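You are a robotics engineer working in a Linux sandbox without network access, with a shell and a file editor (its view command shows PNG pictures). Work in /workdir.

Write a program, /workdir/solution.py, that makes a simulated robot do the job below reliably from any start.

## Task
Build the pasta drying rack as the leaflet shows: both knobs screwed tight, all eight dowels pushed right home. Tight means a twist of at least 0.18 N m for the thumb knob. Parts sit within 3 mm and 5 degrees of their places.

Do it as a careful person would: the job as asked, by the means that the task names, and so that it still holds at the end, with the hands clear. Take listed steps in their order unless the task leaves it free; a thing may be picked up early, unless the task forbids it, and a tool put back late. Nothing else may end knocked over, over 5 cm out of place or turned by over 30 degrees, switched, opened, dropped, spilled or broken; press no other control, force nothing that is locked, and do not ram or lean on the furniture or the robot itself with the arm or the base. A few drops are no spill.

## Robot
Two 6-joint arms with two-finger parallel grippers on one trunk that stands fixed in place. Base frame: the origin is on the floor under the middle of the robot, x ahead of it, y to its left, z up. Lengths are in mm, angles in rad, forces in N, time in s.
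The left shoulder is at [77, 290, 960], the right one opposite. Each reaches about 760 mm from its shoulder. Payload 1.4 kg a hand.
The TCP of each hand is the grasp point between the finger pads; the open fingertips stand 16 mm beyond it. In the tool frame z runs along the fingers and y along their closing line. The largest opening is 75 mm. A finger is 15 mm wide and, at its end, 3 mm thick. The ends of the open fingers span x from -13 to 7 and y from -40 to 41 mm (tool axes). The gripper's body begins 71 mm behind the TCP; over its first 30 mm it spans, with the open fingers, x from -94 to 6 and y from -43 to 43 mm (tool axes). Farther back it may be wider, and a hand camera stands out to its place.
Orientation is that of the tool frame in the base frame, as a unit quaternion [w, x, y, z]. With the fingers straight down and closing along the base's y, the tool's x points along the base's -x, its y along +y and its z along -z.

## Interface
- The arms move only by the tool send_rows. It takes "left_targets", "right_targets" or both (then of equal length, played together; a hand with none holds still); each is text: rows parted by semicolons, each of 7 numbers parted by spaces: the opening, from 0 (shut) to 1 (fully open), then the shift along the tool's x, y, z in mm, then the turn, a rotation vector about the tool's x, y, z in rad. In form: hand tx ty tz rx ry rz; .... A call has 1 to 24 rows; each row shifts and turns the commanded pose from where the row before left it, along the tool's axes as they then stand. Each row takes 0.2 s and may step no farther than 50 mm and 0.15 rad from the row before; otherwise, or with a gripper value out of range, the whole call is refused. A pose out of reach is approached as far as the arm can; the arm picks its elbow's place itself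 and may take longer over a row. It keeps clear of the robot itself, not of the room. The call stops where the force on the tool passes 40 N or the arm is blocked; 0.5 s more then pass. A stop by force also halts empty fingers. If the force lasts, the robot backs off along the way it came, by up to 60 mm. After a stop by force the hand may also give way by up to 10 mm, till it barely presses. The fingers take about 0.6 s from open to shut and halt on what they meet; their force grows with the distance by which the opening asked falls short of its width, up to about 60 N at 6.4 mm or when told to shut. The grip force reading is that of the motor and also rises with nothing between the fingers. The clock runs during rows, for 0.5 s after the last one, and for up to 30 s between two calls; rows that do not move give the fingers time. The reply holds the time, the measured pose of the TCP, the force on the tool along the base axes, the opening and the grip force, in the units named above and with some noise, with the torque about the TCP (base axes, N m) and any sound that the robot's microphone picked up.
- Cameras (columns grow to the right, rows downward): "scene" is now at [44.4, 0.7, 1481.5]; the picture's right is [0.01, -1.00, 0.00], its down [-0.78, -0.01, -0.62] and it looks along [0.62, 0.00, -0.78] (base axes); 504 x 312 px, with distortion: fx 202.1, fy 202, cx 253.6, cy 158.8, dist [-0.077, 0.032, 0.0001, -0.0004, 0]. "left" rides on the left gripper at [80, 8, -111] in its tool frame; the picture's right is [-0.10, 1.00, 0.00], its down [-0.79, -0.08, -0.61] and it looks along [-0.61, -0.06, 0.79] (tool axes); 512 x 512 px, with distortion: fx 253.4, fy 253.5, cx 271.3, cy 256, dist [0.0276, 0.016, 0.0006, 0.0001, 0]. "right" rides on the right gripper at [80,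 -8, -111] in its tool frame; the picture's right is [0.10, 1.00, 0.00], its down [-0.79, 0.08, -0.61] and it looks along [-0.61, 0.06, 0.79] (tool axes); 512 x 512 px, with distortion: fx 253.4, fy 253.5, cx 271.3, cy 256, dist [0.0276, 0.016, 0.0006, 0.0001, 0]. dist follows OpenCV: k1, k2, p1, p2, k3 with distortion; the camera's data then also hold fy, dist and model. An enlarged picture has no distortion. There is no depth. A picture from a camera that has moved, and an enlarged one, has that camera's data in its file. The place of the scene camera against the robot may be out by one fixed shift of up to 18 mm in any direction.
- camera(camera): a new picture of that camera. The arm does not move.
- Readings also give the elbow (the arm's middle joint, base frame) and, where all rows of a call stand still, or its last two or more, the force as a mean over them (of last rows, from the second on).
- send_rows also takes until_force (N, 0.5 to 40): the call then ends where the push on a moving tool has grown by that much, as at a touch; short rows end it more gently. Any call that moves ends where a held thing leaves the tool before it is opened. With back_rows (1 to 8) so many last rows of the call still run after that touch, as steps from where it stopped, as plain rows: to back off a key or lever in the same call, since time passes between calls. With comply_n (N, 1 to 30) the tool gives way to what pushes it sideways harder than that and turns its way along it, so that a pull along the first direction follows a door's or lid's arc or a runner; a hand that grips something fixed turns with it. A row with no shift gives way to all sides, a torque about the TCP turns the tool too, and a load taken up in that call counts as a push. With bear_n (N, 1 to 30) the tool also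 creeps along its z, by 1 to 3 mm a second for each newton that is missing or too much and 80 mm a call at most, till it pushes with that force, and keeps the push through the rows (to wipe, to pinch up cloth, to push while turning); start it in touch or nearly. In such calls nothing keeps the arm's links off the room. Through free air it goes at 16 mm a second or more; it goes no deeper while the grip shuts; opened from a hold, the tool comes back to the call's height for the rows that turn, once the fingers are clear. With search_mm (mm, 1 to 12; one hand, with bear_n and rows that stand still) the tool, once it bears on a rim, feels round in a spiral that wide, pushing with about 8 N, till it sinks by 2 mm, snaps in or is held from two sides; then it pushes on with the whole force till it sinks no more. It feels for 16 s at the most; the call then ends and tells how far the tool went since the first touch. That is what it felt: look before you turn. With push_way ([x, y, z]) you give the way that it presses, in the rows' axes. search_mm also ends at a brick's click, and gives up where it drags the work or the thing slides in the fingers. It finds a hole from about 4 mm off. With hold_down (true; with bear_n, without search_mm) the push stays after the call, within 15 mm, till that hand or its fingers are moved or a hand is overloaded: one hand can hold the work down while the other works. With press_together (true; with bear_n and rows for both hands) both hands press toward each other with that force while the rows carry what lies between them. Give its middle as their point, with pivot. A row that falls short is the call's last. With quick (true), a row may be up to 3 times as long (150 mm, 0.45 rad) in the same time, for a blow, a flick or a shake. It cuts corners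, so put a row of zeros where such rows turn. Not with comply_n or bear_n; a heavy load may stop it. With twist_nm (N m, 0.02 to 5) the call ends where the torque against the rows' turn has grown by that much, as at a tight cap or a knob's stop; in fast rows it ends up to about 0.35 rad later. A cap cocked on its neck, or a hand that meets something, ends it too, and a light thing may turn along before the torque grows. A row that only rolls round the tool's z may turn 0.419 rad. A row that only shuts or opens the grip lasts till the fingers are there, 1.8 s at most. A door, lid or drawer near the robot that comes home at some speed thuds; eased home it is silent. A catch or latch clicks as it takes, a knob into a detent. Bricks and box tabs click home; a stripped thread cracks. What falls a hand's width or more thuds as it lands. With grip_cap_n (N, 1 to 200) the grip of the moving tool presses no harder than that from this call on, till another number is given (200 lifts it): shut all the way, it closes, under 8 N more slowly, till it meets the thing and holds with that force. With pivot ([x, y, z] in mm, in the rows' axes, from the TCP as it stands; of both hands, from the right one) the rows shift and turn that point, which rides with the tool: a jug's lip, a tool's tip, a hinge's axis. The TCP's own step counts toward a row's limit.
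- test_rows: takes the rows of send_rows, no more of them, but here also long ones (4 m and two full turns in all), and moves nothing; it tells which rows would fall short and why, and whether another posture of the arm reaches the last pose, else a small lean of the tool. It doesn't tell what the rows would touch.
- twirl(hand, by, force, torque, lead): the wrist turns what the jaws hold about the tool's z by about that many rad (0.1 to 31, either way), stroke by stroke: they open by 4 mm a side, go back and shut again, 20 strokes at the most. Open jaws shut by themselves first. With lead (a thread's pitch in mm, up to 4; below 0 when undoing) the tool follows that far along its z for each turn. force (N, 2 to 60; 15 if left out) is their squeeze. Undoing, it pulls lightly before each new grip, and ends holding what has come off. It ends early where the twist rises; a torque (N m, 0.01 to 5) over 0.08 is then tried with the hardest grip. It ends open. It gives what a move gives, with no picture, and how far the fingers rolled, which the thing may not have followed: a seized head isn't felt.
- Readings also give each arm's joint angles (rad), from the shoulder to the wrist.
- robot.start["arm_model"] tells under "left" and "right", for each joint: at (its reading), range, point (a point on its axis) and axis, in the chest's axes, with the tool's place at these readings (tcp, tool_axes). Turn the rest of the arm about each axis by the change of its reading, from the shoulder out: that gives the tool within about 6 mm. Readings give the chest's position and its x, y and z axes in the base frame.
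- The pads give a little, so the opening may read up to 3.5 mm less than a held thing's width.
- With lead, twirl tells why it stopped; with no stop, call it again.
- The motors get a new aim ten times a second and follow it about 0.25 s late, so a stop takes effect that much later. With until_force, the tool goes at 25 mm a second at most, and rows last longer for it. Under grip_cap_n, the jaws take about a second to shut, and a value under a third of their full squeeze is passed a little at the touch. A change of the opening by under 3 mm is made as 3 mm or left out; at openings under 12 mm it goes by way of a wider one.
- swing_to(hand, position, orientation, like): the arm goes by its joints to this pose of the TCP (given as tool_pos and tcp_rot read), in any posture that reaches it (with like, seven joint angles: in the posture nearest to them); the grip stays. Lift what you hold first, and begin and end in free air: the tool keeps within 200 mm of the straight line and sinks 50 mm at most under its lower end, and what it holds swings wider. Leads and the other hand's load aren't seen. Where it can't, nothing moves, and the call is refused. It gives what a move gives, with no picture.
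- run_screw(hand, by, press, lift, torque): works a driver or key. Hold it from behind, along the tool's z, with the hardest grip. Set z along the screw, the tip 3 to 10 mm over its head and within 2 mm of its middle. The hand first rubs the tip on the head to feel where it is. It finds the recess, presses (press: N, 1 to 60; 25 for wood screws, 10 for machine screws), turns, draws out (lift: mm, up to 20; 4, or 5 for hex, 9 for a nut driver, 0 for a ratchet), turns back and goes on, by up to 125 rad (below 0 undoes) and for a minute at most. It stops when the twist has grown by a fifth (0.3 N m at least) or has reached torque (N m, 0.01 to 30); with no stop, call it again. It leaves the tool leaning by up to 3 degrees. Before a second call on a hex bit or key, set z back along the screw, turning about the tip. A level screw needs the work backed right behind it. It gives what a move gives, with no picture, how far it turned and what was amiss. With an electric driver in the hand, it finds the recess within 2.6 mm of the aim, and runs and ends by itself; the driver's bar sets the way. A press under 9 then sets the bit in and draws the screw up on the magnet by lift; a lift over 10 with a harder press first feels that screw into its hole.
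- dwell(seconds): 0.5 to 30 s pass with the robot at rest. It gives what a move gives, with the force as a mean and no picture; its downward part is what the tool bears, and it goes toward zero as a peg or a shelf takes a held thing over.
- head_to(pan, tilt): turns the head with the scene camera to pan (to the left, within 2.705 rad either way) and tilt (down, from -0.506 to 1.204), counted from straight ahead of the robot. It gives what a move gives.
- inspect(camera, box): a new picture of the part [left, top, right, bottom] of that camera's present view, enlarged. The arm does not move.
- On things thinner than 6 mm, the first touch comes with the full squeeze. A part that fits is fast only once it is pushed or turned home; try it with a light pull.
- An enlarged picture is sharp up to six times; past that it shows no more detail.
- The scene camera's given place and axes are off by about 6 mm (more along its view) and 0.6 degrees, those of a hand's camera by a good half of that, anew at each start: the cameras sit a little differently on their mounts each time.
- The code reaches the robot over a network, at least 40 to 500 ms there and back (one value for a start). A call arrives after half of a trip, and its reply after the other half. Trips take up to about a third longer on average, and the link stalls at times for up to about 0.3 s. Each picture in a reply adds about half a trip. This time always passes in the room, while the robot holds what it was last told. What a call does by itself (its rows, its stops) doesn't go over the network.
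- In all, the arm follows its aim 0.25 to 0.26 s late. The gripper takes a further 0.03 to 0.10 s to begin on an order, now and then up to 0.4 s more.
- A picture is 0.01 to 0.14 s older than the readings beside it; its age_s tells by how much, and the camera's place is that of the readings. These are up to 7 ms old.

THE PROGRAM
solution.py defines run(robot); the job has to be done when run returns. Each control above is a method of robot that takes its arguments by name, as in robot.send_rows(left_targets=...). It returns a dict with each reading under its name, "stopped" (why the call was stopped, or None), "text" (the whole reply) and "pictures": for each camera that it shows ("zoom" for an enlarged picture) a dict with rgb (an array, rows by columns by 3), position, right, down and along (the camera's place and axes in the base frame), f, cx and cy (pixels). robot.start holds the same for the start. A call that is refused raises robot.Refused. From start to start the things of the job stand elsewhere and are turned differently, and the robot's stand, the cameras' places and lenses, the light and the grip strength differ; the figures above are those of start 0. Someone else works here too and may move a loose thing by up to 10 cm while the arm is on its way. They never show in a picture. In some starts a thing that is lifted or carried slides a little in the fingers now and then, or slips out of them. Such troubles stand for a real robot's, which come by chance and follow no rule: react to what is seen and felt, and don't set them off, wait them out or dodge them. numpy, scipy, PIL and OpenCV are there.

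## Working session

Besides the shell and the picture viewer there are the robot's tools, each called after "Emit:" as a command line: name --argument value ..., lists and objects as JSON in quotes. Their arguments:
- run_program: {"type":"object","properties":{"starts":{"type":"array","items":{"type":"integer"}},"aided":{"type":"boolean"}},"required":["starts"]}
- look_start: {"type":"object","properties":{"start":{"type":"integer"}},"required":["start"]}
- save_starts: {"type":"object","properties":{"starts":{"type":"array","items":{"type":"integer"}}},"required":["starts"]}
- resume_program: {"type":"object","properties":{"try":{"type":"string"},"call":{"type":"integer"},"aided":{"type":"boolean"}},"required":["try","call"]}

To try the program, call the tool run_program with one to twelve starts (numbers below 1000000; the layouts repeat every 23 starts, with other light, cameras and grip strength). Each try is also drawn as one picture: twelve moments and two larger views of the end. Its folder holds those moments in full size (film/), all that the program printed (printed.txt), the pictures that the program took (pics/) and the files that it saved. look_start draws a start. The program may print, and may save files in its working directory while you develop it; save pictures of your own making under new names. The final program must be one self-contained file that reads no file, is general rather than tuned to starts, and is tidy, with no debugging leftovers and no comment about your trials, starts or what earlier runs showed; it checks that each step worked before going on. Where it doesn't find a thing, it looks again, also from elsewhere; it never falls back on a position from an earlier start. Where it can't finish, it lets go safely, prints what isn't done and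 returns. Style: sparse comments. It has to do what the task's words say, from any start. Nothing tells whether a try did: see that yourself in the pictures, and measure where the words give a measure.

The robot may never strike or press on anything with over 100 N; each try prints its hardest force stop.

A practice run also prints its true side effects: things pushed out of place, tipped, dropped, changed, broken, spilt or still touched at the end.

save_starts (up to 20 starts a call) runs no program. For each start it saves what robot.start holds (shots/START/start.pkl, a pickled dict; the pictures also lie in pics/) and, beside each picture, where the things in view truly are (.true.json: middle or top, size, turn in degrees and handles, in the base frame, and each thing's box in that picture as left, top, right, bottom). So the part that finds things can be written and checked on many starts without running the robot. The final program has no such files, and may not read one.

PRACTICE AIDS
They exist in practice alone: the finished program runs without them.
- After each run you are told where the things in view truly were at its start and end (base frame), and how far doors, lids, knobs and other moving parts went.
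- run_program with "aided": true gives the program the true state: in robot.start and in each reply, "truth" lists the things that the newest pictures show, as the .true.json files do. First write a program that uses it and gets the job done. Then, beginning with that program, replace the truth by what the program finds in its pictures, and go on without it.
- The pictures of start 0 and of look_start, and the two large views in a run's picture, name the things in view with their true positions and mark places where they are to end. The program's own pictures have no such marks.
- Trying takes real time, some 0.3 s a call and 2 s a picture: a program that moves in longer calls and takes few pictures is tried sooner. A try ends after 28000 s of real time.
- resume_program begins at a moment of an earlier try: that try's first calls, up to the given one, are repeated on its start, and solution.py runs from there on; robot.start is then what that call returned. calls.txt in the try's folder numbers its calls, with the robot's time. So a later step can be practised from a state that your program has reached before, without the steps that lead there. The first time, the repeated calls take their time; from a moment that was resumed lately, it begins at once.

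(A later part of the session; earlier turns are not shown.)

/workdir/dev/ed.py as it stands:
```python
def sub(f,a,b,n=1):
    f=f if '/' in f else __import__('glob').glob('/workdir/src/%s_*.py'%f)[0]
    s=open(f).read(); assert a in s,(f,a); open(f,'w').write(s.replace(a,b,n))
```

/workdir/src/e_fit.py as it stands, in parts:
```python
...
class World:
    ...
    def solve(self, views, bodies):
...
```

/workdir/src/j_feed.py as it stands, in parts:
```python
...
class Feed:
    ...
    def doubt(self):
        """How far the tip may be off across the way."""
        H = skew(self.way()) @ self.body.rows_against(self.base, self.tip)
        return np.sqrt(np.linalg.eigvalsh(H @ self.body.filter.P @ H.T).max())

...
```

```bash
cd /workdir/src; cat k_build.py l_run.py; cat ../dev/dbg.py
```

```text
from j_feed import *

POST_SEAT = FOOT[2] / 2 - TENON
BEAM_SEAT = shift(0, 0, POST_SEAT + POST_TOP + BEAM[2] / 2)
BEST_PLACE = np.array([415.0, 0.0])
FIRM_TWIST = 0.33

POST_GRIPS = [(abs(pitch - 35) / 300, pose(tool_axes(0, pitch * DEG), (-3, 0, 142))) for pitch in (35, 27, 18, 8)]
BEAM_GRIPS = [(abs(pitch - 52) / 300 + abs(x + 5) / 300, pose(tool_axes(0, pitch * DEG), (x, 0, 6)))
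              for pitch in (52, 46, 40, 58, 64) for x in (-5, -25, 15, 35)]
KNOB_GRIPS = [(abs(pitch - 50) / 400, corner_at(tool_axes(0, pitch * DEG), EZ * 3)) for pitch in (50, 44, 38, 56)]
DOWEL_GRIPS = [(abs(pitch - 75) / 300 + (10 - deep) / 60, corner_at(tool_axes(0, pitch * DEG), -EZ * deep))
               for pitch in (75, 65, 85) for deep in (10, 3.5)]


class Builder(Handler):
    """The steps of the leaflet."""

    def __init__(self, robot):
        super().__init__(robot)
        self.origins, self.seats, self.wound, self.tight = {}, {}, {}, set()
        self.feed = self.turning = None

    def bring(self, bodies, symmetries, grips, base, seats, ways=()):
        """Takes up a loose one of the bodies for one of the (cost, seat) choices; returns its feed."""
        bodies = [body for body in bodies if not body.fitted]
        shape = bodies[0].shape
        ways = [shift(-shape.way * out) for out in (shape.depth + HOVER, shape.depth, 0)] + list(ways)
        goals = [(cost, [base.pose() @ seat @ X for X in ways]) for cost, seat in seats]
        choice = self.plan(bodies, symmetries, grips, goals)
        for arm in (self.left, self.right):
            if choice is None and arm.held:
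                self.put_back(arm)
                choice = self.plan(bodies, symmetries, grips, goals)
        if choice is None:
            raise Trouble(f"no {bodies[0].name} lies where a hand can bring it to its place")
        arm, body, symmetry, grip, k = choice
        if arm.held is not body:
            self.take(arm, body, symmetry, grip)
        self.feed = Feed(self, arm, base, seats[k][1], ways)
        return self.feed

    def let_go(self, feed, sigmas):
        body = feed.body
        self.feed = feed.arm.held = None
        self.grip(feed.arm, body.shape.opening)
        body.place(feed.base, feed.seat, sigmas)
        body.fitted, self.seats[body] = True, feed.seat
        self.draw_back(feed.arm, body.shape.opening)

    def standing_out(self, body):
        """Measures how far a fitted part is from home."""
        seat, way = self.seats[body], body.shape.way
        views = self.pictures(apply(body.pose(), body.shape.corners), None, 25)

        def admit(scale):
            body.loosen(spread(np.abs(way) * 1.2 * np.sqrt(scale), 0))
            self.unsettle_rack(scale)

        report = self.world.fit_best(views, self.rack(), [lambda: admit(1), lambda: admit(12)])
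        if report.get(body, (0, 0))[0] < 0.5:
            self.lose(body)
        return -(inv(seat) @ body.value)[:3, 3] @ way

    def lose(self, body):
        body.attach(self.board)
        body.known = body.fitted = False
        raise Trouble(f"the {body.name} has left its place")

    def better_place(self, arm, seat):
        """Where the arms can work best on the rack, among the places to which the held post can slide the foot."""
        start, (lo, hi) = self.foot.pose(), self.foot.shape.boxes[0]
        others = np.vstack([apply(b.pose(), b.shape.balls()[:, :3]) for b in self.world.bodies
                            if b.known and b.parent is self.board and b is not self.foot])
        apart = lambda X: box_distance(others, X, lo, hi).min()
        cost = lambda X: np.linalg.norm((X[:2, 3] - BEST_PLACE) * (1, 0.6)) + 0.12 * np.linalg.norm(gap(start, X)[0]) \
            + 3 * abs(heading(X) / DEG) + 0.15 * max(48 - apart(X), 0) ** 2
        targets = [flat(start[:3, 3] + (dx, dy, 0), heading(start) * keep)
                   for dx in range(-220, 61, 10) for dy in range(-140, 141, 10) for keep in (0, 0.3, 0.6, 1)]
        targets = [X for X in targets if self.inside(inv(self.board.pose()) @ X)[0] > 70]
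        room = self.room(arm, ignore=[self.foot, arm.held], alone=True)
        for target in sorted(targets, key=cost):
            path = [between(start, target, t) for t in np.linspace(0, 1, 12)]
            Q, margin = arm.ik(np.array([self.hand_for(arm, arm.held, X @ seat) for X in path]))
            if min(map(apart, path)) > min(apart(start) - 2, 20) and margin.min() > 0.03 and room.clearance(Q).min() > 8:
                return target
        return start

    def slide_foot(self, feed):
        arm, post, seat = feed.arm, feed.body, feed.seat
        start, target, trim = self.foot.pose(), self.better_place(arm, seat), np.zeros(4)
        d, w = gap(start, target)
        if np.linalg.norm(d) < 15 and abs(w[2]) < 4 * DEG:
            return
        self.park(self.other(arm))
        count = int(max(np.linalg.norm(d) / 20, abs(w[2]) / 0.1)) + 1
        for k in range(1, count + 4):
            wanted = between(start, target, min(k / count, 1)) @ seat
            X = shift(trim[:3]) @ wanted @ flat((0, 0, 0), trim[3])
            pull = unit(d) * 1.2 * (k <= count)
            self.play(arm, self.steps(arm.aim, self.aim_for(arm, self.hand_for(arm, post, X), [(pull, post.point())]), 5, 0.03))
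            miss, turn = gap(post.pose(), wanted)
            trim += 0.4 * np.r_[miss[:2], 0, turn[2]]
            now = inv(self.board.pose()) @ post.pose() @ inv(seat)
            self.foot.place(self.board, flat(np.r_[now[:2, 3], FOOT[2] / 2], heading(now)), spread((2, 2, 0.1), (0.06, 0.06, 2)))
            if np.linalg.norm(miss) > 15:
                break
        feed.trim[:] = 0
        feed.look(whole=True)

    def set_post(self):
        taken = [self.seats[post][0, 3] for post in self.posts if post.fitted]
        seats = [(0.03 * (x < 0) + 0.02 * abs(quarter), shift(x, 0, POST_SEAT) @ turned(EZ, 90 * quarter))
                 for x in (POST_SPAN, -POST_SPAN) if x not in taken for quarter in (-1, 0, 1)]
        feed = self.bring(self.posts, [turned(EZ, 90 * k) for k in range(4)], POST_GRIPS, self.foot, seats)
        feed.arrive((80, 18, 240), (50, 42, 240))
        feed.enter()
        feed.press_home(3.0, 1.5)
        self.slide_foot(feed)
        self.let_go(feed, spread((0.2, 0.2, 0.1), (0.4, 0.4, 0.8)))
        self.confirm(feed.body)

    def set_beam(self):
        symmetries = [turned(EZ, a) @ turned(EX, b) for a in (0, 180) for b in (0, 180)]
        feed = self.bring([self.beam], symmetries, BEAM_GRIPS, self.foot, [(0, BEAM_SEAT)])
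        feed.arrive((75, -8, 270), (35, -5, 270))
        feed.enter()
        feed.press_home(4.0, 1.5)
        self.let_go(feed, spread((0.5, 1, 0.2), (0.3, 0.1, 0.4)))
        self.confirm(self.beam)

    def confirm(self, body):
        out = self.standing_out(body)
        print('   standing out', body.name, round(out, 2))
        if out < 2:
            body.pin(np.zeros(3), EZ, self.seats[body][2, 3], 0.1)

    def start_knob(self, post):
        """Sets a knob on a stud and turns it till it holds against a pull."""
        turns = [turned(EZ, yaw) for yaw in range(-180, 180, 10)]
        seats = [(0, shift(0, 0, STUD_TOP) @ X) for X in turns]
        feed = self.bring(self.knobs, turns, KNOB_GRIPS, post, seats, [turned(EZ, -25), turned(EZ, -50)])
        arm, knob = feed.arm, feed.body
        feed.arrive((30, 12, 240), (90, 12, 240))
        for _ in range(5):
            feed.line_up()
            feed.approach(-4.0, 1.5, 0.0, 7.0)
            feed.look()
            print('   knob rests', feed.distance(), feed.aside())
            if np.linalg.norm(feed.aside()) > 2.5:
                continue
            top, X = feed.mouths()[0], shift(feed.aside()) @ arm.pose()
            swing = np.array([turn_about(top, -EZ * a * DEG) @ X for a in range(6, 67, 6)])
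            Q, margin = arm.ik(swing)
            free = (margin > 0.03) & (self.room(arm, ignore=[knob]).clearance(Q) > 1)
            swing = swing[:max(np.r_[free, False].argmin(), 4)]
            self.play(arm, [self.aim_for(arm, Y, [(-EZ * 2, top)]) for Y in swing] + [self.aim_for(arm, swing[-1])])
            print('   turned', len(swing) * 6)
            if feed.holds_fast():
                self.wound[knob] = len(swing) * 6 * DEG
                self.let_go(feed, spread((0.1, 0.1, 0.3), (0.3, 0.3, 0)))
                return
        raise Trouble("the knob would not take the thread")

    def knob_hand(self, knob, yaw, pitch):
        return corner_at(tool_axes(yaw, pitch), knob.point() + EZ * 4)

    def widest_swing(self, knob):
        """The best (arm, pitch, first heading, last heading) for strokes round a knob."""
        yaws, swings = np.arange(150, -151, -3) * DEG, []
        for arm in (self.left, self.right):
            room = self.room(arm, ignore=[knob], width=knob.shape.opening, alone=True)
            for pitch in np.array([40, 35, 45, 30, 50]) * DEG:
                good = np.ones(len(yaws), bool)
                for dip, least in ((0, 0.06), (4 * DEG, -1)):
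                    Q, margin = arm.ik(np.array([self.knob_hand(knob, yaw, pitch - dip) for yaw in yaws]))
                    good &= (margin > least) & (room.clearance(Q) > 2)
                ends = np.flatnonzero(np.diff(np.r_[0, good, 0])).reshape(-1, 2)
                for first, last in ends:
                    spare = max(last - first - 32, 0) // 2
                    swings.append((last - first - 2 * spare + 0.1 * spare - abs(pitch / DEG - 40) * 0.15, arm, pitch,
                                   yaws[first + spare], yaws[last - 1 - spare]))
        if not swings or max(s[0] for s in swings) < 6:
            raise Trouble("no hand can turn the knob")
        return max(swings, key=lambda swing: swing[0])[1:]

    def look_at_knob(self, arm, knob):
        views = self.pictures([knob.point() + EZ * 25, knob.point() - EZ * 35], [arm.camera], 30)

        def admit(scale):
            knob.loosen(spread((0.05, 0.05, 0.3), 0))
            self.foot.loosen(NUDGED * scale)

        if self.world.fit_best(views, self.rack(), [lambda: admit(2), lambda: admit(20)]).get(knob, (0, 0))[0] < 0.4:
            raise Trouble("the knob is not where it should be")
        return knob.value[2, 3] - POST_TOP - BEAM[2]

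    def twist(self, arm):
        """The hand's twist on a knob, by the motors' torque and by how far the wrist trails its aim."""
        return (self.reply[arm.side + "_moment"][2] - gap(arm.read_pose, arm.aim)[1][2] / DEG * 0.26) / 2

    def screw_down(self, knob):
        arm, pitch, first, last = self.widest_swing(knob)
        print('   swing', arm.side, pitch / DEG, first / DEG, last / DEG)
        hand, opening = lambda yaw: self.knob_hand(knob, yaw, pitch), knob.shape.opening - 4
        yaws, trim, twists = np.linspace(first, last, int((first - last) / 0.12) + 2), np.zeros(3), []
        self.park(self.other(arm))
        self.go(arm, self.stand_off(arm, hand(first)), opening)
        self.look_at_knob(arm, knob)
        self.line(arm, hand(first), 10)
        self.turning = arm
        for stroke in range(150):
            self.settle(arm, hand(first), 3.0)
            to_go = THREAD_TURNS - self.wound[knob] / (2 * np.pi)
            if stroke % 2 == 0 or to_go < 1.5:
                seen = self.look_at_knob(arm, knob)
                trim += 0.4 * gap(arm.pose(), hand(first))[0]
                print('   stroke', stroke, 'to go', round(to_go, 2), 'gap', round(seen, 2), 'trim', trim)
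            if to_go < -2:
                break
            if min(to_go, seen) - (first - last) / (2 * np.pi) > 0.4 and not twists:
                self.grip(arm, 0, [self.aim_for(arm, hand(yaw)) for yaw in yaws[1:]])
            elif self.feel_for_stop(arm, hand, first, last, twists):
                if seen > 2.5:
                    raise Trouble("the knob binds before it is down")
                self.turning = None
                self.draw_back(arm, opening)
                self.tight.add(knob)
                return
            if arm.width < knob.shape.width - 6:
                raise Trouble("the fingers missed the knob")
            self.wound[knob] += first - last
            knob.value[2, 3] -= (first - last) / (2 * np.pi)
            self.grip(arm, opening, [self.aim_for(arm, shift(trim + EZ * 4 * (k > 1)) @ hand(yaws[k])) for k in range(len(yaws) - 1)[::-1]])
        raise Trouble("the knob does not get tight")

    def feel_for_stop(self, arm, hand, first, last, twists):
        """One stroke in small steps; True once the twist has risen firmly over that of free running."""
        self.grip(arm, 0)
        yaw, rise = first, 0.0
        while yaw > last + 0.01:
            free = np.clip(np.median(twists), 0.03, 0.25) if len(twists) > 5 else 0.12
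            yaw = max(yaw - (3.5 if rise > 0.08 or yaw == first else 8) * DEG, last)
            self.line(arm, hand(yaw))
            twists.append(self.twist(arm))
            rise = twists[-1] - free
            print('      yaw %.0f twist %.2f free %.2f' % (yaw / DEG, twists[-1], free), self.reply[arm.side + "_moment"][2])
            if rise > FIRM_TWIST and twists[-2:][0] - free > 0.2 or min(twists[-5:]) - free > 0.25 and len(twists) > 4:
                self.line(arm, hand(yaw + 1.5 * DEG))
                return True
        return False

    def set_knob(self, post):
        if not any(knob.parent is post for knob in self.knobs):
            self.start_knob(post)
        self.screw_down(next(knob for knob in self.knobs if knob.parent is post))

    def dowel_seat(self, x, side, roll=0):
        return flat((x, side * (BEAM[1] / 2 - HOLE_DEPTH + DOWEL_HALF), 0), -side * np.pi / 2) @ turned(EX, roll)

    def set_dowel(self, x, side):
        rolls = range(-70, 71, 10)
        symmetries = [turned(EZ, a) @ turned(EX, b) for a in (0, 180) for b in range(-180, 180, 10)]
        seats = [(abs(roll) / 1500, self.dowel_seat(x, side, roll)) for roll in rolls]
        near = [dowel for dowel in self.dowels if (inv(self.foot.pose()) @ dowel.pose())[1, 3] * side > 0 and dowel.known and not dowel.fitted]
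        feed = self.bring(near or self.dowels, symmetries, DOWEL_GRIPS, self.beam, seats)
        feed.arrive((35, 15, 260))
        feed.enter()
        feed.press_home(0.5, 0.8)
        self.let_go(feed, spread((0.4, 0.3, 1.5), (0, 1.5, 0.8)))
        print('   standing out', round(self.standing_out(feed.body), 2))
from k_build import *


class Job(Builder):
    def prepare(self):
        self.park_both()
        self.find_work_board()
        self.list_parts()
        self.take_stock(lambda: True)
        for arm in (self.left, self.right):
            self.calibrate(arm)
        self.take_stock(lambda: all(body.known for body in self.parts()))

    def to_do(self):
        """The steps that are left, in the leaflet's order, as (words, method, arguments)."""
        steps = [("a post", self.set_post, ()) for post in self.posts if not post.fitted]
        steps += [("the beam", self.set_beam, ())] * (not self.beam.fitted)
        steps += [("a knob", self.set_knob, (post,)) for post in sorted(self.posts, key=lambda post: -post.value[0, 3])
                  if not any(knob.parent is post for knob in self.tight)]
        filled = [self.seats[dowel][:2, 3] for dowel in self.dowels if dowel.fitted]
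        steps += [(f"a dowel from the {words}", self.set_dowel, (x, side)) for words, side in (("left", 1), ("right", -1))
                  for x in HOLES if not any(at == x and y * side > 0 for at, y in filled)]
        return steps

    def free_hands(self):
        feed, turning, self.feed, self.turning = self.feed, self.turning, None, None
        if feed is not None and feed.arm.held is feed.body and not feed.back_out():
            self.let_go(feed, spread(1, 1))
        if turning is not None:
            self.draw_back(turning, Knob.opening)

    def recover(self):
        self.free_hands()
        self.park_both()
        self.take_stock(lambda: all(body.known for body in self.parts()))

    def build(self):
        in_a_row = in_all = 0
        while self.to_do():
            try:
                if in_a_row:
                    self.recover()
                _, step, arguments = self.to_do()[0]
                step(*arguments)
                in_a_row = 0
            except Trouble as trouble:
                print('TROUBLE', trouble)
                in_a_row, in_all = in_a_row + 1, in_all + 1
                if in_a_row > 5 or in_all > 30:
                    raise
        self.park_both()


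def run(robot):
    job = Job(robot)
    try:
        job.prepare()
        job.build()
    except Trouble as trouble:
        print("Not done:", trouble)
VERBOSE=False
import re,sys,pickle,time,os,glob,traceback; sys.path.insert(0,'/workdir/src')
import importlib
last=sorted(glob.glob('/workdir/src/[a-z]_*.py'))[-1]
globals().update({k:v for k,v in vars(importlib.import_module(os.path.basename(last)[:-3])).items() if not k.startswith('__')})
from mont import montage
np.set_printoptions(precision=2,suppress=True,linewidth=200)
def overlay(w,view,bodies=None):
    bodies=[b for b in bodies or w.bodies if b.known and b.shape.colour]
    im=view.rgb.astype(np.uint8).copy()
    s=w.matches(view,bodies,3)
    for u,o,st,sg in zip(s['uv'],s['offset'],s['strength'],s['sigma']):
        ok=st>.2 and abs(o)<0.8+1.3*sg
        cv2.circle(im,tuple((u*16).astype(int).tolist()),14,(0,255,0) if ok else (255,0,255),-1,cv2.LINE_AA,4)
    return im
CENTRE={'post':(0,0,112),'knob':(0,0,8.5),'board':(0,0,2)}
def compare(job,names=None):
    out=[]
    for b in job.world.bodies:
        if not b.shape.colour or not b.known or (names and b.name not in names): continue
        c=b.point(*CENTRE.get(b.name,(0,0,0)))
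        ts=[t for t in job.truth.values() if t['name'].endswith(b.name)]
        if ts:
            t=min(ts,key=lambda t:np.linalg.norm(c-t['centre']))
            out.append('%s %s'%(b.name,np.round(c-t['centre'],1)))
    print('  est-true:',' '.join(out))
def watch(job,pics=True,fits=True):
    """Logs fits, calls and overlays of a job."""
    job.truth={}; job.count=0; job.nfit=0; t0=time.time()
    os.makedirs('ov',exist_ok=True)
    fit=job.world.fit; call=job.call
    def call2(name,**k):
        r=call(name,**k); job.count+=1
        if r.get('truth') is not None and 'pictures' in r and r['pictures']:
            if job.truth_clock!=job.reply['clock']: job.truth={}
            job.truth_clock=job.reply['clock']
            for t in r['truth']: job.truth[t['name'],tuple(t['centre'])]=t
        if any(w in r.get('text','') for w in ('thud','click','crack','sound')): print('  [%d] HEARD'%job.count,[l for l in r['text'].split('\n') if any(w in l for w in ('thud','click','crack','sound'))])
        if r.get('stopped'): print('  [%d] STOPPED'%job.count,r['stopped'])
        if name in ('send_rows','swing_to'):
            odd=[l for l in r['text'].split('\n') if l.strip() and not l.startswith(('left_','right_','chest','head','clock','truth'))]
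            a=job.world.arms[k.get('hand') or ('left' if 'left_targets' in k else 'right')]
            d,w=gap(a.read_pose,a.aim)
            if VERBOSE or any(re.search('short|reach|limit|clear|block|stop',l) for l in odd) or np.linalg.norm(d)>16: print('  [%d] TEXT'%job.count,a.side,'lag',d.round(1),(w/DEG).round(1),'q',a.q.round(2),odd)
        return r
    def fit2(views,bodies=None,*a):
        t=time.time(); rep=fit(views,bodies,*a); job.nfit+=1
        if fits: print('  fit%d [%d] %s t=%.0f (%.1fs) s=%.1f'%(job.nfit,job.count,'+'.join(v.camera.name[0]+'%.0f'%(v.f[0]/250) for v in views),job.reply['clock'],time.time()-t,job.world.surprise),' '.join('%s:%.2f/%d'%(b.name[:2],a,n) for b,(a,n) in rep.items() if n>2))
        if pics:
            for i,v in enumerate(views): cv2.imwrite('ov/%03d_%d.jpg'%(job.nfit,i),overlay(job.world,v,bodies)[:,:,::-1],[1,92])
        return rep
    job.truth_clock=-1; job.call=call2; job.world.fit=fit2; job.world.surprise=0
def arms(job):
    for a in (job.left,job.right):
        sd=np.sqrt(np.diag(job.world.filter.P))
        print('  ',a.side,a.value[:3],a.value[3:14]/DEG,'sd',sd[a.index][:3],sd[a.index][3:14]/DEG,'cam',a.camera.value[:3,3],sd[a.camera.index][:3],a.camera.cast)
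def save(job,name):
    """Checkpoint for resume_program."""
    d={k:v for k,v in job.__dict__.items() if k not in ('robot','call')}
    fit=job.world.__dict__.pop('fit')
    os.makedirs('/workdir/ck',exist_ok=True)
    pickle.dump(d,open('/workdir/ck/%s.pkl'%name,'wb'))
    job.world.fit=fit
    print('CHECKPOINT',name,'call',job.count,'t',job.reply['clock'])
def load(cls,robot,name,**k):
    job=cls.__new__(cls); job.__dict__.update(pickle.load(open('/workdir/ck/%s.pkl'%name,'rb'))); job.robot=robot
    c,n=job.count,job.nfit
    print('LOADED',name,'call',c,'t',job.reply['clock'],'robot t',robot.start.get('clock'))
    watch(job,**k); job.count,job.nfit=c,n
    return job
def st(job,a,tag=''):
    r=job.reply
    print('  [%d] %s pos'%(job.count,tag),a.pose()[:3,3],'lag',gap(a.read_pose,a.aim)[0],gap(a.read_pose,a.aim)[1]/DEG,'F',job.force(a),'M',r[a.side+'_moment'],'w',a.width,r[a.side+'_finger_force'])
def say(job):
    print('   >>',' | '.join(l for l in job.reply['text'].split('\n') if not l.startswith(('left_','right_','chest','head'))))
def tofile():
    sys.stdout=open('log.txt','w',buffering=1)
def steps(job):
    """Logs each step with a checkpoint before it."""
    def wrap_step(name):
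        method=getattr(type(job),name)
        def step(*a):
            own={k:job.__dict__.pop(k) for k in STEPS}
            d={k:v for k,v in job.__dict__.items() if k not in ('robot','call','feed','cpu')}
            fit=job.world.__dict__.pop('fit'); pickle.dump(d,open('ck%d.pkl'%job.count,'wb')); job.world.fit=fit
            job.__dict__.update(own)
            print('STEP',name,[x for x in a if not isinstance(x,Body)],'call',job.count,'t %.0f'%job.reply['clock'],'real %.0f'%(time.time()-T0))
            try: return method(job,*a)
            except Trouble:
                print('   at',' < '.join('%s:%d'%(f.name,f.lineno) for f in traceback.extract_tb(sys.exc_info()[2])[::-1][:5]),'call',job.count); raise
        return step
    T0=time.time()
    for name in STEPS: setattr(job,name,wrap_step(name))
STEPS=('set_post','set_beam','set_knob','set_dowel','recover')
def resume(robot,run,call,**k):
    job=Job.__new__(Job); job.__dict__.update(pickle.load(open(glob.glob('/workdir/runs/%s*/ck%d.pkl'%(run,call))[0],'rb'))); job.robot=robot; job.feed=None
    c,n=job.count,job.nfit
    print('LOADED call',c,'t',job.reply['clock'],'robot t',robot.start.get('clock'))
    watch(job,**k); job.count,job.nfit=c,n; steps(job)
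    return job
def whole(robot,job=None,**k):
    tofile(); trace()
    try:
        if job is None:
            job=Job(robot); watch(job,**k); steps(job); job.prepare(); compare(job); arms(job)
        else: job=job()
        job.build(); print('FINISHED call',job.count,'t',job.reply['clock'])
    except Exception: traceback.print_exc(file=sys.stdout)
    sys.stdout.flush(); sys.stdout=sys.__stdout__
    print(''.join(l for l in open('log.txt') if l.startswith(('TROUBLE','FINISHED','Traceback')) or 'STOPPED' in l or 'Error' in l))
def fs(f,tag=''):
    a=f.arm; j=f.job
    print('  [%d] %s out %.1f dist %.1f aside'%(j.count,tag,f.out,f.distance()),f.aside().round(1),'ang',(f.miss()[1]/DEG).round(1),'trim',f.trim[:3].round(1),(f.trim[3:]/DEG).round(1),'F',j.force(a),'w %.1f'%a.width)
def trace():
    lk=Feed.look
    def look(self,*a,**k):
        try: lk(self,*a,**k)
        finally:
            print('   look dist %.1f aside'%self.distance(),self.aside().round(1),'doubt %.2f'%self.doubt(),'in hand',self.body.value[:3,3].round(1),(rotvec(self.body.value[:3,:3])/DEG).round(1))
    Feed.look=look
    mv=Feed.move
    def move(self,out,force=0.0,*a,**k):
        r=mv(self,out,force,*a,**k); fs(self,'F%g'%force); return r
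    Feed.move=move
def truth(job,names):
    job.view(job.world.head); compare(job,names)
    print('  true:',[(t['name'][-5:],t['centre'],t['yaw'],t['tilt']) for t in job.truth.values() if t['name'].split()[-1] in names])
```

```bash
cd /workdir; cp -r src bak/src_$(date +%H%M); cat > /tmp/e.py <<'EOF'
from ed import sub
sub('b','''        row = np.zeros((len(P), 10))
        row[:, :3], row[:, 3:6], row[:, 6:9], row[:, 9] = P, along, inward, doubt
''','''        row = np.zeros((len(P), 11))
        row[:, :3], row[:, 3:6], row[:, 6:9], row[:, 9:] = P, along, inward, (doubt, len(self.rows))
''')
sub('b','''place, direction, way into the surface, and the model's own doubt."""''','''place, direction, way into the surface, the model's own doubt, and the edge's number."""''')
sub('e','[np.zeros((0, 12))]','[np.zeros((0, 13))]')
sub('e','rows[:, 10].astype(int)','rows[:, 11].astype(int)')
sub('e','rows[:, 11] / SAMPLE_PX','rows[:, 12] / SAMPLE_PX')
sub('e','''        return {"uv": uv, "normal": normal, "H": H, "sigma": sigma, "share": share, "owner": owner, "P": P}''',
'''        first = np.diff(rows[:, 10] + 1000 * owner, prepend=-1) != 0
        return {"uv": uv, "normal": normal, "H": H, "sigma": sigma, "share": share, "owner": owner, "first": first}''')
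sub('e','''            B, step = s["H"] @ root, np.zeros(len(root))
            for _ in range(3):
                miss = (s["offset"] - B @ step) / (s["sigma"] + slack)
                weight = 0.12 * s["share"] * np.clip(s["strength"] / 0.5, 0, 1) ** 2 / s["sigma"] ** 2 / (1 + (miss / 1.8) ** 2) ** 2
                A = np.eye(len(root)) + (B.T * weight) @ B
                step = np.linalg.solve(A, B.T @ (weight * s["offset"]) - total)
''','''            B, step = s["H"] @ root, np.zeros(len(root))
            rows, starts = np.c_[B, s["offset"]], np.flatnonzero(s["first"])
            for _ in range(3):
                miss = (s["offset"] - B @ step) / (s["sigma"] + slack)
                weight = 0.25 * s["share"] * np.clip(s["strength"] / 0.5, 0, 1) ** 2 / s["sigma"] ** 2 / (1 + (miss / 1.8) ** 2) ** 2
                # The samples of one edge share a bias as large as their own error.
                pull = np.add.reduceat(rows * weight[:, None], starts)
                give = 1 / (np.add.reduceat(weight, starts) + 1 / s["sigma"][starts] ** 2)
                normal = (rows.T * weight) @ rows - (pull.T * give) @ pull
                A = np.eye(len(root)) + normal[:-1, :-1]
                step = np.linalg.solve(A, normal[:-1, -1] - total)
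''')
EOF
cd dev; python3 - < /tmp/e.py; cat ed.py; cat mock.py; ls ../runs | tail -12; grep -v "F0 out\|sighting\|  fit" ../runs/043*/log.txt | head -80
```

```text
def sub(f,a,b,n=1):
    f=f if '/' in f else __import__('glob').glob('/workdir/src/%s_*.py'%f)[0]
    s=open(f).read(); assert a in s,(f,a); open(f,'w').write(s.replace(a,b,n))
"""Runs the planning on the true layouts with a robot that just follows its aims."""
import sys,json,pickle,time; sys.path.insert(0,'/workdir/src'); sys.path.insert(0,'/workdir/dev')
from dbg import *
def things(s):
    th={}
    for c in ['scene','left','right']:
        for t in json.load(open(f'/workdir/shots/{s}/pics/000_{c}.true.json'))['things']: th[(t['name'],tuple(t['centre']))]=t
    return list(th.values())
class R:
    class Refused(Exception): pass
class Mock(Job):
    def __init__(s,n):
        r=R(); r.start=pickle.load(open(f'/workdir/shots/{n}/start.pkl','rb')); super().__init__(r); s.n=n; s.rows=0; s.calls=0; s.worst=9
        for a in (s.left,s.right): a.value[:]=0; a.cached=None
        s.world.fit=s.world.fit_best=lambda v,b=None,*a:{x:(1,50) for x in s.world.bodies}
        s.world.head=Body(s.world.filter,None,camera_pose(r.start['pictures']['scene']),np.zeros(6),name='scene')
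    def prepare(s):
        T=things(s.n); g=lambda n:[t for t in T if t['name'].endswith(n)]
        D=g('dowel'); P=g('post')
        if g('board'): b=g('board')[0]; B=flat((*b['centre'][:2],752),(b['yaw']+90)*DEG)
        else:
            yaw=wrap(P[0]['yaw']*DEG,np.pi/2); p=max(P,key=lambda t:t['centre'][1]); B=flat((*p['centre'][:2],752),yaw)@shift(-100,130,0)
        s.board=s.world.add('board',Board(),None,B,np.zeros(6)); s.list_parts(); z=spread(.1,.1)
        def put(b,X): b.place(s.board,inv(B)@X,z)
        t=g('foot')[0]; put(s.foot,flat(t['centre'],wrap((t['yaw']+90)*DEG,np.pi)))
        t=g('beam')[0]; put(s.beam,flat(t['centre'],wrap((t['yaw']+90)*DEG,np.pi)))
        for b,y in zip(s.posts,(-130,-210)): put(b,B@shift(100,y,0)); s.world.add('stand',Holder(),s.board,shift(100,y,0),np.zeros(6))
        for b,(x,y) in zip(s.dowels,[(x,y) for x in (-115,-75,-35,5) for y in (300,-300)]):
            put(b,B@flat((x,y,14),np.pi/2)); s.world.add('stand',Rest(),s.board,flat((x,y,0),np.pi/2),np.zeros(6))
        for b,t in zip(s.knobs,g('knob')):
            c=np.array(t['centre'],float)
            if t['tilt']==0 or not REAL: put(b,shift(c[0]+(30 if t['tilt'] and t['tilt']<90 else 0),c[1],752 if c[2]>750 else 740))
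            else: put(b,shift(c)@turned(EY,-t['tilt'])@shift(0,0,-8.5))
        s.park_both()
    def offset(s,arm,q,pushes=()): return np.zeros(6)
    def resync(s,arm): pass
    def pictures(s,*a,**k): return []
    def take_stock(s,*a): pass
    def view(s,*a,**k): return None
    def line(s,arm,X,pace=25.0):
        if arm.held is not None and arm.held.name=='knob' and abs(X[2,3]-arm.pose()[2,3]-9.5)<.01: return
        return super().line(arm,X,pace)
    Feed.holds_fast=lambda s:True
    def twist(s,arm):
        k=[k for k in s.knobs if k.fitted and k not in s.tight][0]
        return 0.1+0.5*(s.wound[k]>5.4*2*np.pi)
    def take(s,arm,body,*a,**k): s.want=body.shape.width; return super().take(arm,body,*a,**k)
    def play(s,arm,aims):
        s.calls+=1; s.rows+=len(aims)
        Q,m=arm.ik(np.array(aims))
        if m.min()<0: print('   !! margin',round(m.min(),3),traceback.extract_stack()[-3].name,traceback.extract_stack()[-2].name)
        arm.aim=aims[-1]; arm.width=max(arm.opening*75,s.want if arm.opening==0 else 0); arm.moved_to(Q[-1],arm.aim)
REAL='real' in sys.argv
if __name__=='__main__':
    import io,contextlib
    for n in [int(a) for a in sys.argv[1:] if a.isdigit()] or range(23):
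        j=Mock(n); t=time.time(); buf=io.StringIO()
        with contextlib.redirect_stdout(buf):
            try: j.prepare(); j.build()
            except Trouble as e: print('FAILED',e)
            except Exception: traceback.print_exc(file=buf)
        print('==',n,'foot',j.foot.point().round(),round(heading(j.foot.pose())/DEG),'calls',j.calls,'rows',j.rows,'%.0fs'%(time.time()-t))
        L=[l for l in buf.getvalue().split('\n') if l and not any(k in l for k in ('stroke','yaw ','standing out','rests'))]
        print('\n'.join(L if 'v' in sys.argv else [l for l in L if 'plan' not in l]))
def culprit(room,q):
    C,r=room.arm.balls(q,room.width,room.load); out=[]
    for X,lo,hi in room.boxes:
        d=box_distance(C[0],X,lo,hi)-r; k=d.argmin(); out.append((round(d[k],1),int(k),C[0,k].round().tolist(),r[k],X[:3,3].round().tolist(),lo.tolist(),hi.tolist()))
    return sorted(out)[:3]
034_start7
035_start7
036_start7
037_start7
038_start12
038_start14
038_start7
039_start14
040_start14
041_start14
042_start7
043_start7
LOADED call 39 t 73.0 robot t 74.5
   plan right post [ 544.01 -177.94  754.04] 0 0 1 0.13
   look dist 49.7 aside [-5.5  4.  -0. ] doubt 1.25 in hand [115.6  -1.3  84.1] [   0.5 -124.9   -1. ]
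   look dist 49.8 aside [-5.5  3.6 -0. ] doubt 1.05 in hand [116.1  -1.1  83.9] [   0.6 -124.8   -1. ]
   look dist 49.9 aside [-5.6  2.6 -0. ] doubt 0.56 in hand [116.2  -1.1  83.8] [   0.4 -124.8   -0.9]
   look dist 25.9 aside [-0.  -1.6  0. ] doubt 0.60 in hand [116.4  -1.1  83.9] [   0.6 -124.8   -0.9]
   look dist 17.9 aside [ 0.  -0.9  0. ] doubt 0.63 in hand [116.   -0.9  83.7] [   0.7 -124.9   -0.9]
TRIAL 0.0 0.6 4.5 16 -> 17.9 [ 0.  -0.9  0. ] 17.9(-0.1 -1.7) 17.6(-1.0 -0.9) 18.0(-0.9 -1.0) 17.9(-1.0 -0.8) 18.6(-1.6 -0.5) 18.2(-1.4 -0.9) 18.2(-1.5 -0.9) 18.0(-1.6 -0.7) 17.9(-1.5 -0.6) 17.9(-1.9 -0.7) 17.8(-1.5 -1.1) 18.2(-1.2 -0.4) 18.2(-0.3 0.1) 18.0(-0.1 -0.2) 17.8(0.1 -0.0) 17.9(-0.3 -0.0)
   look dist 35.3 aside [ 7.3  8.3 -0. ] doubt 0.65 in hand [115.9  -0.8  83.8] [   0.9 -125.    -0.9]
  [136] F0.5 out 15.0 dist 17.7 aside [-1.7 -2.6  0. ] ang [-0.4  0.5  0. ] trim [-2.1 -1.1  0. ] [-0.1  0.1  0.1] F [5.1 3.8 1.6] w 23.5
  [137] F0.5 out 15.2 dist 18.0 aside [-1.1 -1.8  0. ] ang [-0.5  0.7  0. ] trim [-3.1 -2.6  0. ] [-0.1  0.1  0.1] F [3.2 3.4 0.5] w 23.5
  [138] F0.5 out 15.5 dist 15.7 aside [-0.3  1.3 -0. ] ang [-0.3  0.6  0.1] trim [-3.8 -3.7  0. ] [-0.1  0.1  0.1] F [6.3 5.7 0.4] w 23.5
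  [139] F0.5 out 11.2 dist 13.8 aside [-0.1  1.7 -0. ] ang [-0.3  0.5  0.1] trim [-3.9 -2.9  0. ] [-0.1  0.1  0.1] F [5.9 5.6 0.5] w 23.5
   look dist 13.8 aside [-0.4  1.3 -0. ] doubt 0.63 in hand [116.1  -0.8  83.6] [   0.9 -125.    -1. ]
TRIAL 0.5 0.6 2.5 5 -> 13.8 [-0.4  1.3 -0. ] 17.5(-3.0 -2.4) 17.7(-2.1 -2.4) 18.0(-1.6 -1.6) 15.7(-0.8 1.4) 13.8(-0.6 1.9)
   look dist 35.4 aside [ 5.   5.1 -0. ] doubt 0.63 in hand [116.   -0.8  83.7] [   1. -125.   -1.]
   look dist 14.5 aside [-0.1  0.7 -0. ] doubt 0.63 in hand [116.   -0.8  83.6] [   1.1 -125.    -1. ]
TRIAL 0.0 0.9 3.0 16 -> 14.5 [-0.1  0.7 -0. ] 17.5(-0.8 -3.7) 18.6(-2.0 -3.0) 18.2(0.6 -1.5) 18.0(1.0 -1.8) 17.9(1.9 -0.1) 18.1(1.9 -0.0) 18.0(0.9 2.9) 17.1(0.3 2.4) 16.5(-0.2 0.9) 16.3(-0.2 0.9) 15.6(0.2 0.3) 15.5(0.0 0.8) 14.9(-0.0 0.4) 15.1(0.3 0.1) 14.4(0.0 0.1) 14.4(0.0 0.1)
   look dist 35.9 aside [ 4.5 -1.   0. ] doubt 0.62 in hand [116.   -0.7  83.7] [   1.1 -125.    -1. ]
   look dist 15.4 aside [-0.1  0.9 -0. ] doubt 0.61 in hand [116.   -0.8  83.6] [   1.1 -125.    -1. ]
TRIAL 0.0 0.6 4.5 16 -> 15.4 [-0.1  0.9 -0. ] 16.9(-1.5 2.4) 17.2(-0.8 1.6) 16.0(0.1 0.4) 16.3(-0.9 0.7) 15.6(-0.7 0.6) 15.6(-0.3 0.1) 15.6(-0.3 0.2) 15.7(-0.2 0.3) 15.7(-0.2 0.3) 15.7(-0.3 0.2) 15.7(-0.3 0.2) 15.5(-0.1 0.3) 15.6(-0.1 0.3) 15.4(0.2 -0.0) 15.4(0.1 0.1) 15.1(0.2 -0.1)
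   look dist 35.8 aside [ 5.7 -3.4  0. ] doubt 0.61 in hand [115.9  -0.7  83.8] [   1.2 -125.1   -1. ]
  [258] F0.5 out 14.7 dist 15.6 aside [ 0.4  1.5 -0. ] ang [ 0.2 -0.1  0. ] trim [ 0.9 -0.5  0. ] [-0.2  0.   0. ] F [-8.3 -8.7 -2.3] w 23.5
  [259] F0.5 out 11.1 dist 12.3 aside [-0.3  2.  -0. ] ang [ 0.4 -0.1  0.1] trim [ 1.2  0.4 -0. ] [-0.2  0.   0. ] F [2.8 3.6 1.7] w 23.5
   look dist 12.6 aside [-0.5  1.3 -0. ] doubt 0.61 in hand [115.9  -0.7  83.8] [   1.2 -125.1   -1. ]
TRIAL 0.5 0.6 2.5 3 -> 12.6 [-0.5  1.3 -0. ] 17.2(0.4 1.1) 15.6(-0.1 1.5) 12.3(-0.8 2.0)
   look dist 34.2 aside [ 0.4  1.6 -0. ] doubt 0.61 in hand [115.9  -0.7  83.8] [   1.3 -125.1   -1. ]
   look dist 13.1 aside [-0.2  0.6 -0. ] doubt 0.60 in hand [116.   -0.7  83.7] [   1.3 -125.1   -1. ]
TRIAL 0.0 0.9 3.0 9 -> 13.1 [-0.2  0.6 -0. ] 15.7(-1.2 2.1) 15.4(-0.9 1.5) 15.4(-0.6 0.1) 15.6(-0.7 0.1) 15.8(-0.9 -0.2) 15.5(-0.6 -0.0) 15.0(-0.6 0.3) 14.4(-0.3 0.3) 12.7(-0.0 0.2)
   look dist 34.6 aside [ 6.4 -0.5  0. ] doubt 0.60 in hand [116.   -0.7  83.7] [   1.3 -125.1   -1. ]
   look dist 14.9 aside [-0.5  1.2 -0. ] doubt 0.60 in hand [115.9  -0.6  83.7] [   1.3 -125.1   -1. ]
TRIAL 0.0 0.6 4.5 16 -> 14.9 [-0.5  1.2 -0. ] 19.2(0.7 -1.7) 17.9(0.0 -0.8) 17.9(-0.8 -0.8) 17.8(-1.5 -0.4) 17.8(-1.6 -0.3) 17.9(-1.7 -0.3) 18.1(-1.1 -1.1) 18.3(-0.5 -0.3) 17.9(-0.5 -0.1) 17.9(-0.4 -0.2) 17.7(-0.1 0.4) 17.6(-0.1 0.2) 16.5(-0.2 2.2) 15.7(-0.2 1.8) 15.2(0.0 1.6) 15.4(-0.1 0.8)
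   look dist 36.2 aside [ 4.6  5.1 -0. ] doubt 0.69 in hand [115.8  -0.6  83.7] [   1.4 -125.1   -1. ]
  [365] F0.5 out 15.3 dist 18.1 aside [-2.6 -4.   0. ] ang [-0.6  1.  -0.1] trim [-1.4 -2.6  0. ] [-0.1 -0.1  0.1] F [3.9 3.8 0.2] w 23.5
  [366] F0.5 out 15.6 dist 18.2 aside [-0.9 -2.5  0. ] ang [-0.8  1.  -0.1] trim [-3. -5.  0.] [-0.1 -0.1  0.1] F [3.3 3.3 0.3] w 23.5
  [367] F0.5 out 15.7 dist 17.8 aside [-0.8 -1.5  0. ] ang [-0.7  1.  -0.2] trim [-3.5 -6.4  0. ] [-0.1 -0.1  0.1] F [ 2.1  3.2 -0.2] w 23.5
  [368] F0.5 out 15.3 dist 17.9 aside [ 0.7 -0.7  0. ] ang [-0.7  0.9 -0.3] trim [-4.  -7.4  0. ] [-0.1 -0.1  0.1] F [2.9 2.5 0.3] w 23.5
  [369] F0.5 out 15.4 dist 17.7 aside [ 0.7 -0.7  0. ] ang [-0.8  0.8 -0.3] trim [-3.6 -7.8  0. ] [-0.1 -0.1  0.1] F [1.2 2.2 0.2] w 23.5
  [370] F0.5 out 15.2 dist 17.6 aside [ 0.4 -0.4  0. ] ang [-0.9  0.8 -0.4] trim [-3.2 -8.2  0. ] [-0.1 -0.1  0.1] F [-6.6 -5.4 -1.4] w 23.5
  [371] F0.5 out 15.1 dist 17.9 aside [ 0.2 -0.3  0. ] ang [-0.9  0.8 -0.4] trim [-3.  -8.5  0. ] [-0.1 -0.1  0.1] F [-0.6 -0.4 -0.6] w 23.5
  [372] F0.5 out 15.4 dist 17.9 aside [ 0.2 -0.2  0. ] ang [-0.9  0.8 -0.4] trim [-2.9 -8.6  0. ] [-0.1 -0.1  0.1] F [-1.3  0.  -0.8] w 23.5
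  [373] F0.5 out 15.4 dist 17.9 aside [ 0.2 -0.2  0. ] ang [-0.9  0.8 -0.4] trim [-2.7 -8.8  0. ] [-0.1 -0.1  0.1] F [-0.6  0.3 -0.1] w 23.5
  [374] F0.5 out 15.4 dist 17.9 aside [ 0.2 -0.1  0. ] ang [-0.9  0.8 -0.4] trim [-2.6 -8.9  0. ] [-0.1 -0.1  0.1] F [-0.4  1.1 -1.3] w 23.5
  [375] F0.5 out 15.4 dist 17.9 aside [ 0.1 -0.   0. ] ang [-0.9  0.8 -0.4] trim [-2.5 -8.9  0. ] [-0.1 -0.1  0.1] F [-0.4  0.1 -0.4] w 23.5
  [376] F0.5 out 15.4 dist 17.9 aside [ 0.1 -0.   0. ] ang [-0.9  0.8 -0.4] trim [-2.5 -8.9  0. ] [-0.1 -0.1  0.1] F [-0.31  0.35 -0.35] w 23.5
  [377] F0.5 out 15.4 dist 17.9 aside [ 0.1  0.1 -0. ] ang [-0.9  0.8 -0.4] trim [-2.4 -8.9  0. ] [-0.1 -0.1  0.1] F [-0.28  0.45 -0.89] w 23.5
  [378] F0.5 out 15.4 dist 17.6 aside [ 0.   0.8 -0. ] ang [-0.7  0.8 -0.3] trim [-2.4 -8.9  0. ] [-0.1 -0.1  0.1] F [-0.3  0.7 -1.1] w 23.5
  [379] F0.5 out 15.1 dist 16.9 aside [-0.   2.9 -0. ] ang [-0.7  0.6 -0.3] trim [-2.4 -8.4  0. ] [-0.1 -0.1  0.1] F [-0.5 -0.7 -0.6] w 23.5
  [380] F0.5 out 14.4 dist 17.1 aside [ 0.4  2.4 -0. ] ang [-0.7  0.6 -0.4] trim [-2.4 -6.7  0. ] [-0.1 -0.1  0.1] F [-3.4 -2.9 -1.2] w 23.5
   look dist 17.2 aside [ 0.5  2.3 -0. ] doubt 0.62 in hand [115.9  -0.5  83.7] [   1.4 -125.1   -1. ]
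TRIAL 0.5 0.6 2.5 16 -> 17.2 [ 0.5  2.3 -0. ] 17.8(-2.3 -5.1) 18.1(-2.1 -4.1) 18.2(-0.5 -2.6) 17.8(-0.4 -1.7) 17.9(1.2 -0.8) 17.7(1.2 -0.9) 17.6(0.9 -0.6) 17.9(0.7 -0.4) 17.9(0.7 -0.3) 17.9(0.7 -0.3) 17.9(0.7 -0.2) 17.9(0.6 -0.1) 17.9(0.6 -0.1) 17.9(0.6 -0.1) 17.6(0.5 0.7) 16.9(0.5 2.8)
   look dist 34.1 aside [ 4.6  7.4 -0. ] doubt 0.61 in hand [115.9  -0.5  83.6] [   1.4 -125.1   -1. ]
   look dist 17.8 aside [ 0.2 -1.7  0. ] doubt 0.57 in hand [115.8  -0.5  83.8] [   1.5 -125.2   -1. ]
TRIAL 0.0 0.9 3.0 16 -> 17.8 [ 0.2 -1.7  0. ] 17.6(-2.2 -3.1) 18.1(-2.1 -3.7) 18.3(0.9 -0.6) 18.0(0.6 0.0) 18.1(0.7 0.0) 17.9(1.1 -0.1) 17.9(0.8 -0.0) 17.9(1.8 0.6) 17.4(1.7 2.2) 17.2(1.5 0.2) 17.4(0.4 1.0) 18.1(0.9 -0.3) 17.5(0.0 -0.5) 17.8(-0.1 -0.6) 18.0(-0.2 -0.5) 17.9(-0.2 -0.5)
   look dist 34.2 aside [ 3.8  1.8 -0. ] doubt 0.60 in hand [115.9  -0.5  83.7] [   1.5 -125.1   -1. ]
   look dist 17.7 aside [ 0.2 -0.2  0. ] doubt 0.59 in hand [115.8  -0.5  83.7] [   1.5 -125.1   -1. ]
TRIAL 0.0 0.6 4.5 16 -> 17.7 [ 0.2 -0.2  0. ] 17.2(-3.3 -2.6) 18.0(-2.7 -3.2) 18.1(-1.3 -2.2) 17.9(-0.3 -1.8) 17.8(-0.4 -1.8) 18.5(-0.9 -1.0) 17.9(0.2 -0.6) 17.7(0.3 -0.6) 17.6(0.1 -0.3) 17.6(0.2 -0.3) 17.4(0.1 -0.1) 17.5(0.1 -0.2) 17.5(0.1 -0.1) 17.5(0.2 -0.4) 17.5(0.2 -0.4) 17.5(0.2 -0.3)
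   look dist 36.3 aside [ 7.2  5.4 -0. ] doubt 0.61 in hand [115.9  -0.5  83.7] [   1.5 -125.1   -1. ]
  [492] F0.5 out 11.6 dist 13.0 aside [-0.2  1.5 -0. ] ang [-0.2 -0.1  0.1] trim [-0.9  1.3 -0. ] [-0.1  0.   0.1] F [-3.9 -4.1 -1.3] w 23.5
   look dist 13.3 aside [-0.4  1.3 -0. ] doubt 0.59 in hand [115.9  -0.5  83.6] [   1.6 -125.1   -1. ]
TRIAL 0.5 0.6 2.5 2 -> 13.3 [-0.4  1.3 -0. ] 16.1(-1.5 2.3) 13.0(-0.1 1.0)
   look dist 35.5 aside [ 0.2  1.2 -0. ] doubt 0.61 in hand [115.9  -0.5  83.7] [   1.6 -125.1   -1. ]
   look dist 13.4 aside [-0.5  1.1 -0. ] doubt 0.60 in hand [115.9  -0.5  83.6] [   1.6 -125.1   -1. ]
TRIAL 0.0 0.9 3.0 9 -> 13.4 [-0.5  1.1 -0. ] 17.4(-0.6 -3.1) 17.8(-0.9 -2.4) 17.9(-1.5 -2.0) 17.9(-1.4 -1.1) 16.8(-0.6 1.3) 14.6(-1.0 1.6) 14.2(0.0 0.1) 14.4(-0.5 1.6) 13.1(-0.2 1.2)
   look dist 34.5 aside [ 2.2  3.2 -0. ] doubt 0.61 in hand [115.9  -0.5  83.6] [   1.6 -125.1   -1. ]
   look dist 14.0 aside [-0.4  1.  -0. ] doubt 0.59 in hand [115.8  -0.5  83.7] [   1.6 -125.1   -1. ]
TRIAL 0.0 0.6 4.5 9 -> 14.0 [-0.4  1.  -0. ] 18.5(-3.3 -0.5) 18.3(-3.0 0.1) 18.2(-2.6 -0.3) 18.8(-1.9 -0.6) 16.8(-0.1 0.8) 16.1(-0.4 1.0) 15.0(-0.4 1.3) 14.5(-0.3 1.3) 13.9(-0.2 1.2)
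   look dist 34.3 aside [ 8.7  3.3 -0. ] doubt 0.60 in hand [115.9  -0.5  83.7] [   1.6 -125.2   -1. ]
  [595] F0.5 out 11.0 dist 11.0 aside [-0.2  1.1 -0. ] ang [ 0.3 -0.1  0. ] trim [ 1.1  0.9 -0. ] [-0.   0.1  0.1] F [ 4.8  3.8 -0.9] w 23.5
   look dist 10.7 aside [-0.4  1.2 -0. ] doubt 0.58 in hand [115.9  -0.5  83.7] [   1.6 -125.1   -1. ]
TRIAL 0.5 0.6 2.5 2 -> 10.7 [-0.4  1.2 -0. ] 15.5(0.3 1.1) 11.0(-0.1 0.6)
   look dist 35.1 aside [-0.3  1.  -0. ] doubt 0.61 in hand [115.9  -0.5  83.8] [   1.6 -125.2   -1. ]
   look dist 14.0 aside [-0.6  1.4 -0. ] doubt 0.59 in hand [115.8  -0.5  83.7] [   1.6 -125.2   -1. ]
TRIAL 0.0 0.9 3.0 8 -> 14.0 [-0.6  1.4 -0. ] 17.6(-1.5 -3.2) 18.4(-1.7 -2.5) 18.1(-0.8 -0.4) 17.7(-0.4 0.3) 17.4(-0.1 1.7) 16.8(0.8 1.8) 15.3(-0.7 1.6) 14.0(-0.8 1.5)
   look dist 36.3 aside [ 3.1  3.4 -0. ] doubt 0.60 in hand [115.9  -0.5  83.8] [   1.6 -125.2   -1. ]
   look dist 15.3 aside [-0.6  1.2 -0. ] doubt 0.60 in hand [115.8  -0.5  83.7] [   1.6 -125.2   -1. ]
TRIAL 0.0 0.6 4.5 16 -> 15.3 [-0.6  1.2 -0. ] 17.5(1.3 -1.2) 17.5(-1.0 -2.6) 17.6(-1.1 -2.6) 18.0(-1.4 -2.5) 17.8(-1.2 -2.6) 17.7(-1.4 -2.3) 18.4(-1.8 -2.4) 17.8(-2.0 -1.6) 18.2(-1.1 -0.5) 17.8(0.7 0.7) 17.3(0.7 0.9) 17.3(1.0 1.7) 17.5(1.3 1.5) 16.6(0.5 1.1) 15.3(0.5 0.4) 15.1(0.2 0.6)
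   look dist 32.8 aside [ 0.1  2.2 -0. ] doubt 0.67 in hand [116.3  -0.5  83.9] [   1.7 -125.1   -1.1]
  [702] F0.5 out 12.0 dist 15.0 aside [-0.5  1.3 -0. ] ang [0.3 0.1 0.2] trim [ 0.2  1.4 -0. ] [ 0.2 -0.1  0.2] F [ 2.   3.1 -0.3] w 23.5
  [703] F0.5 out 10.5 dist 12.7 aside [-0.5  0.2 -0. ] ang [0.3 0.1 0.1] trim [-0.1  2.2 -0. ] [ 0.2 -0.1  0.2] F [4.9 4.1 0.3] w 23.5
```

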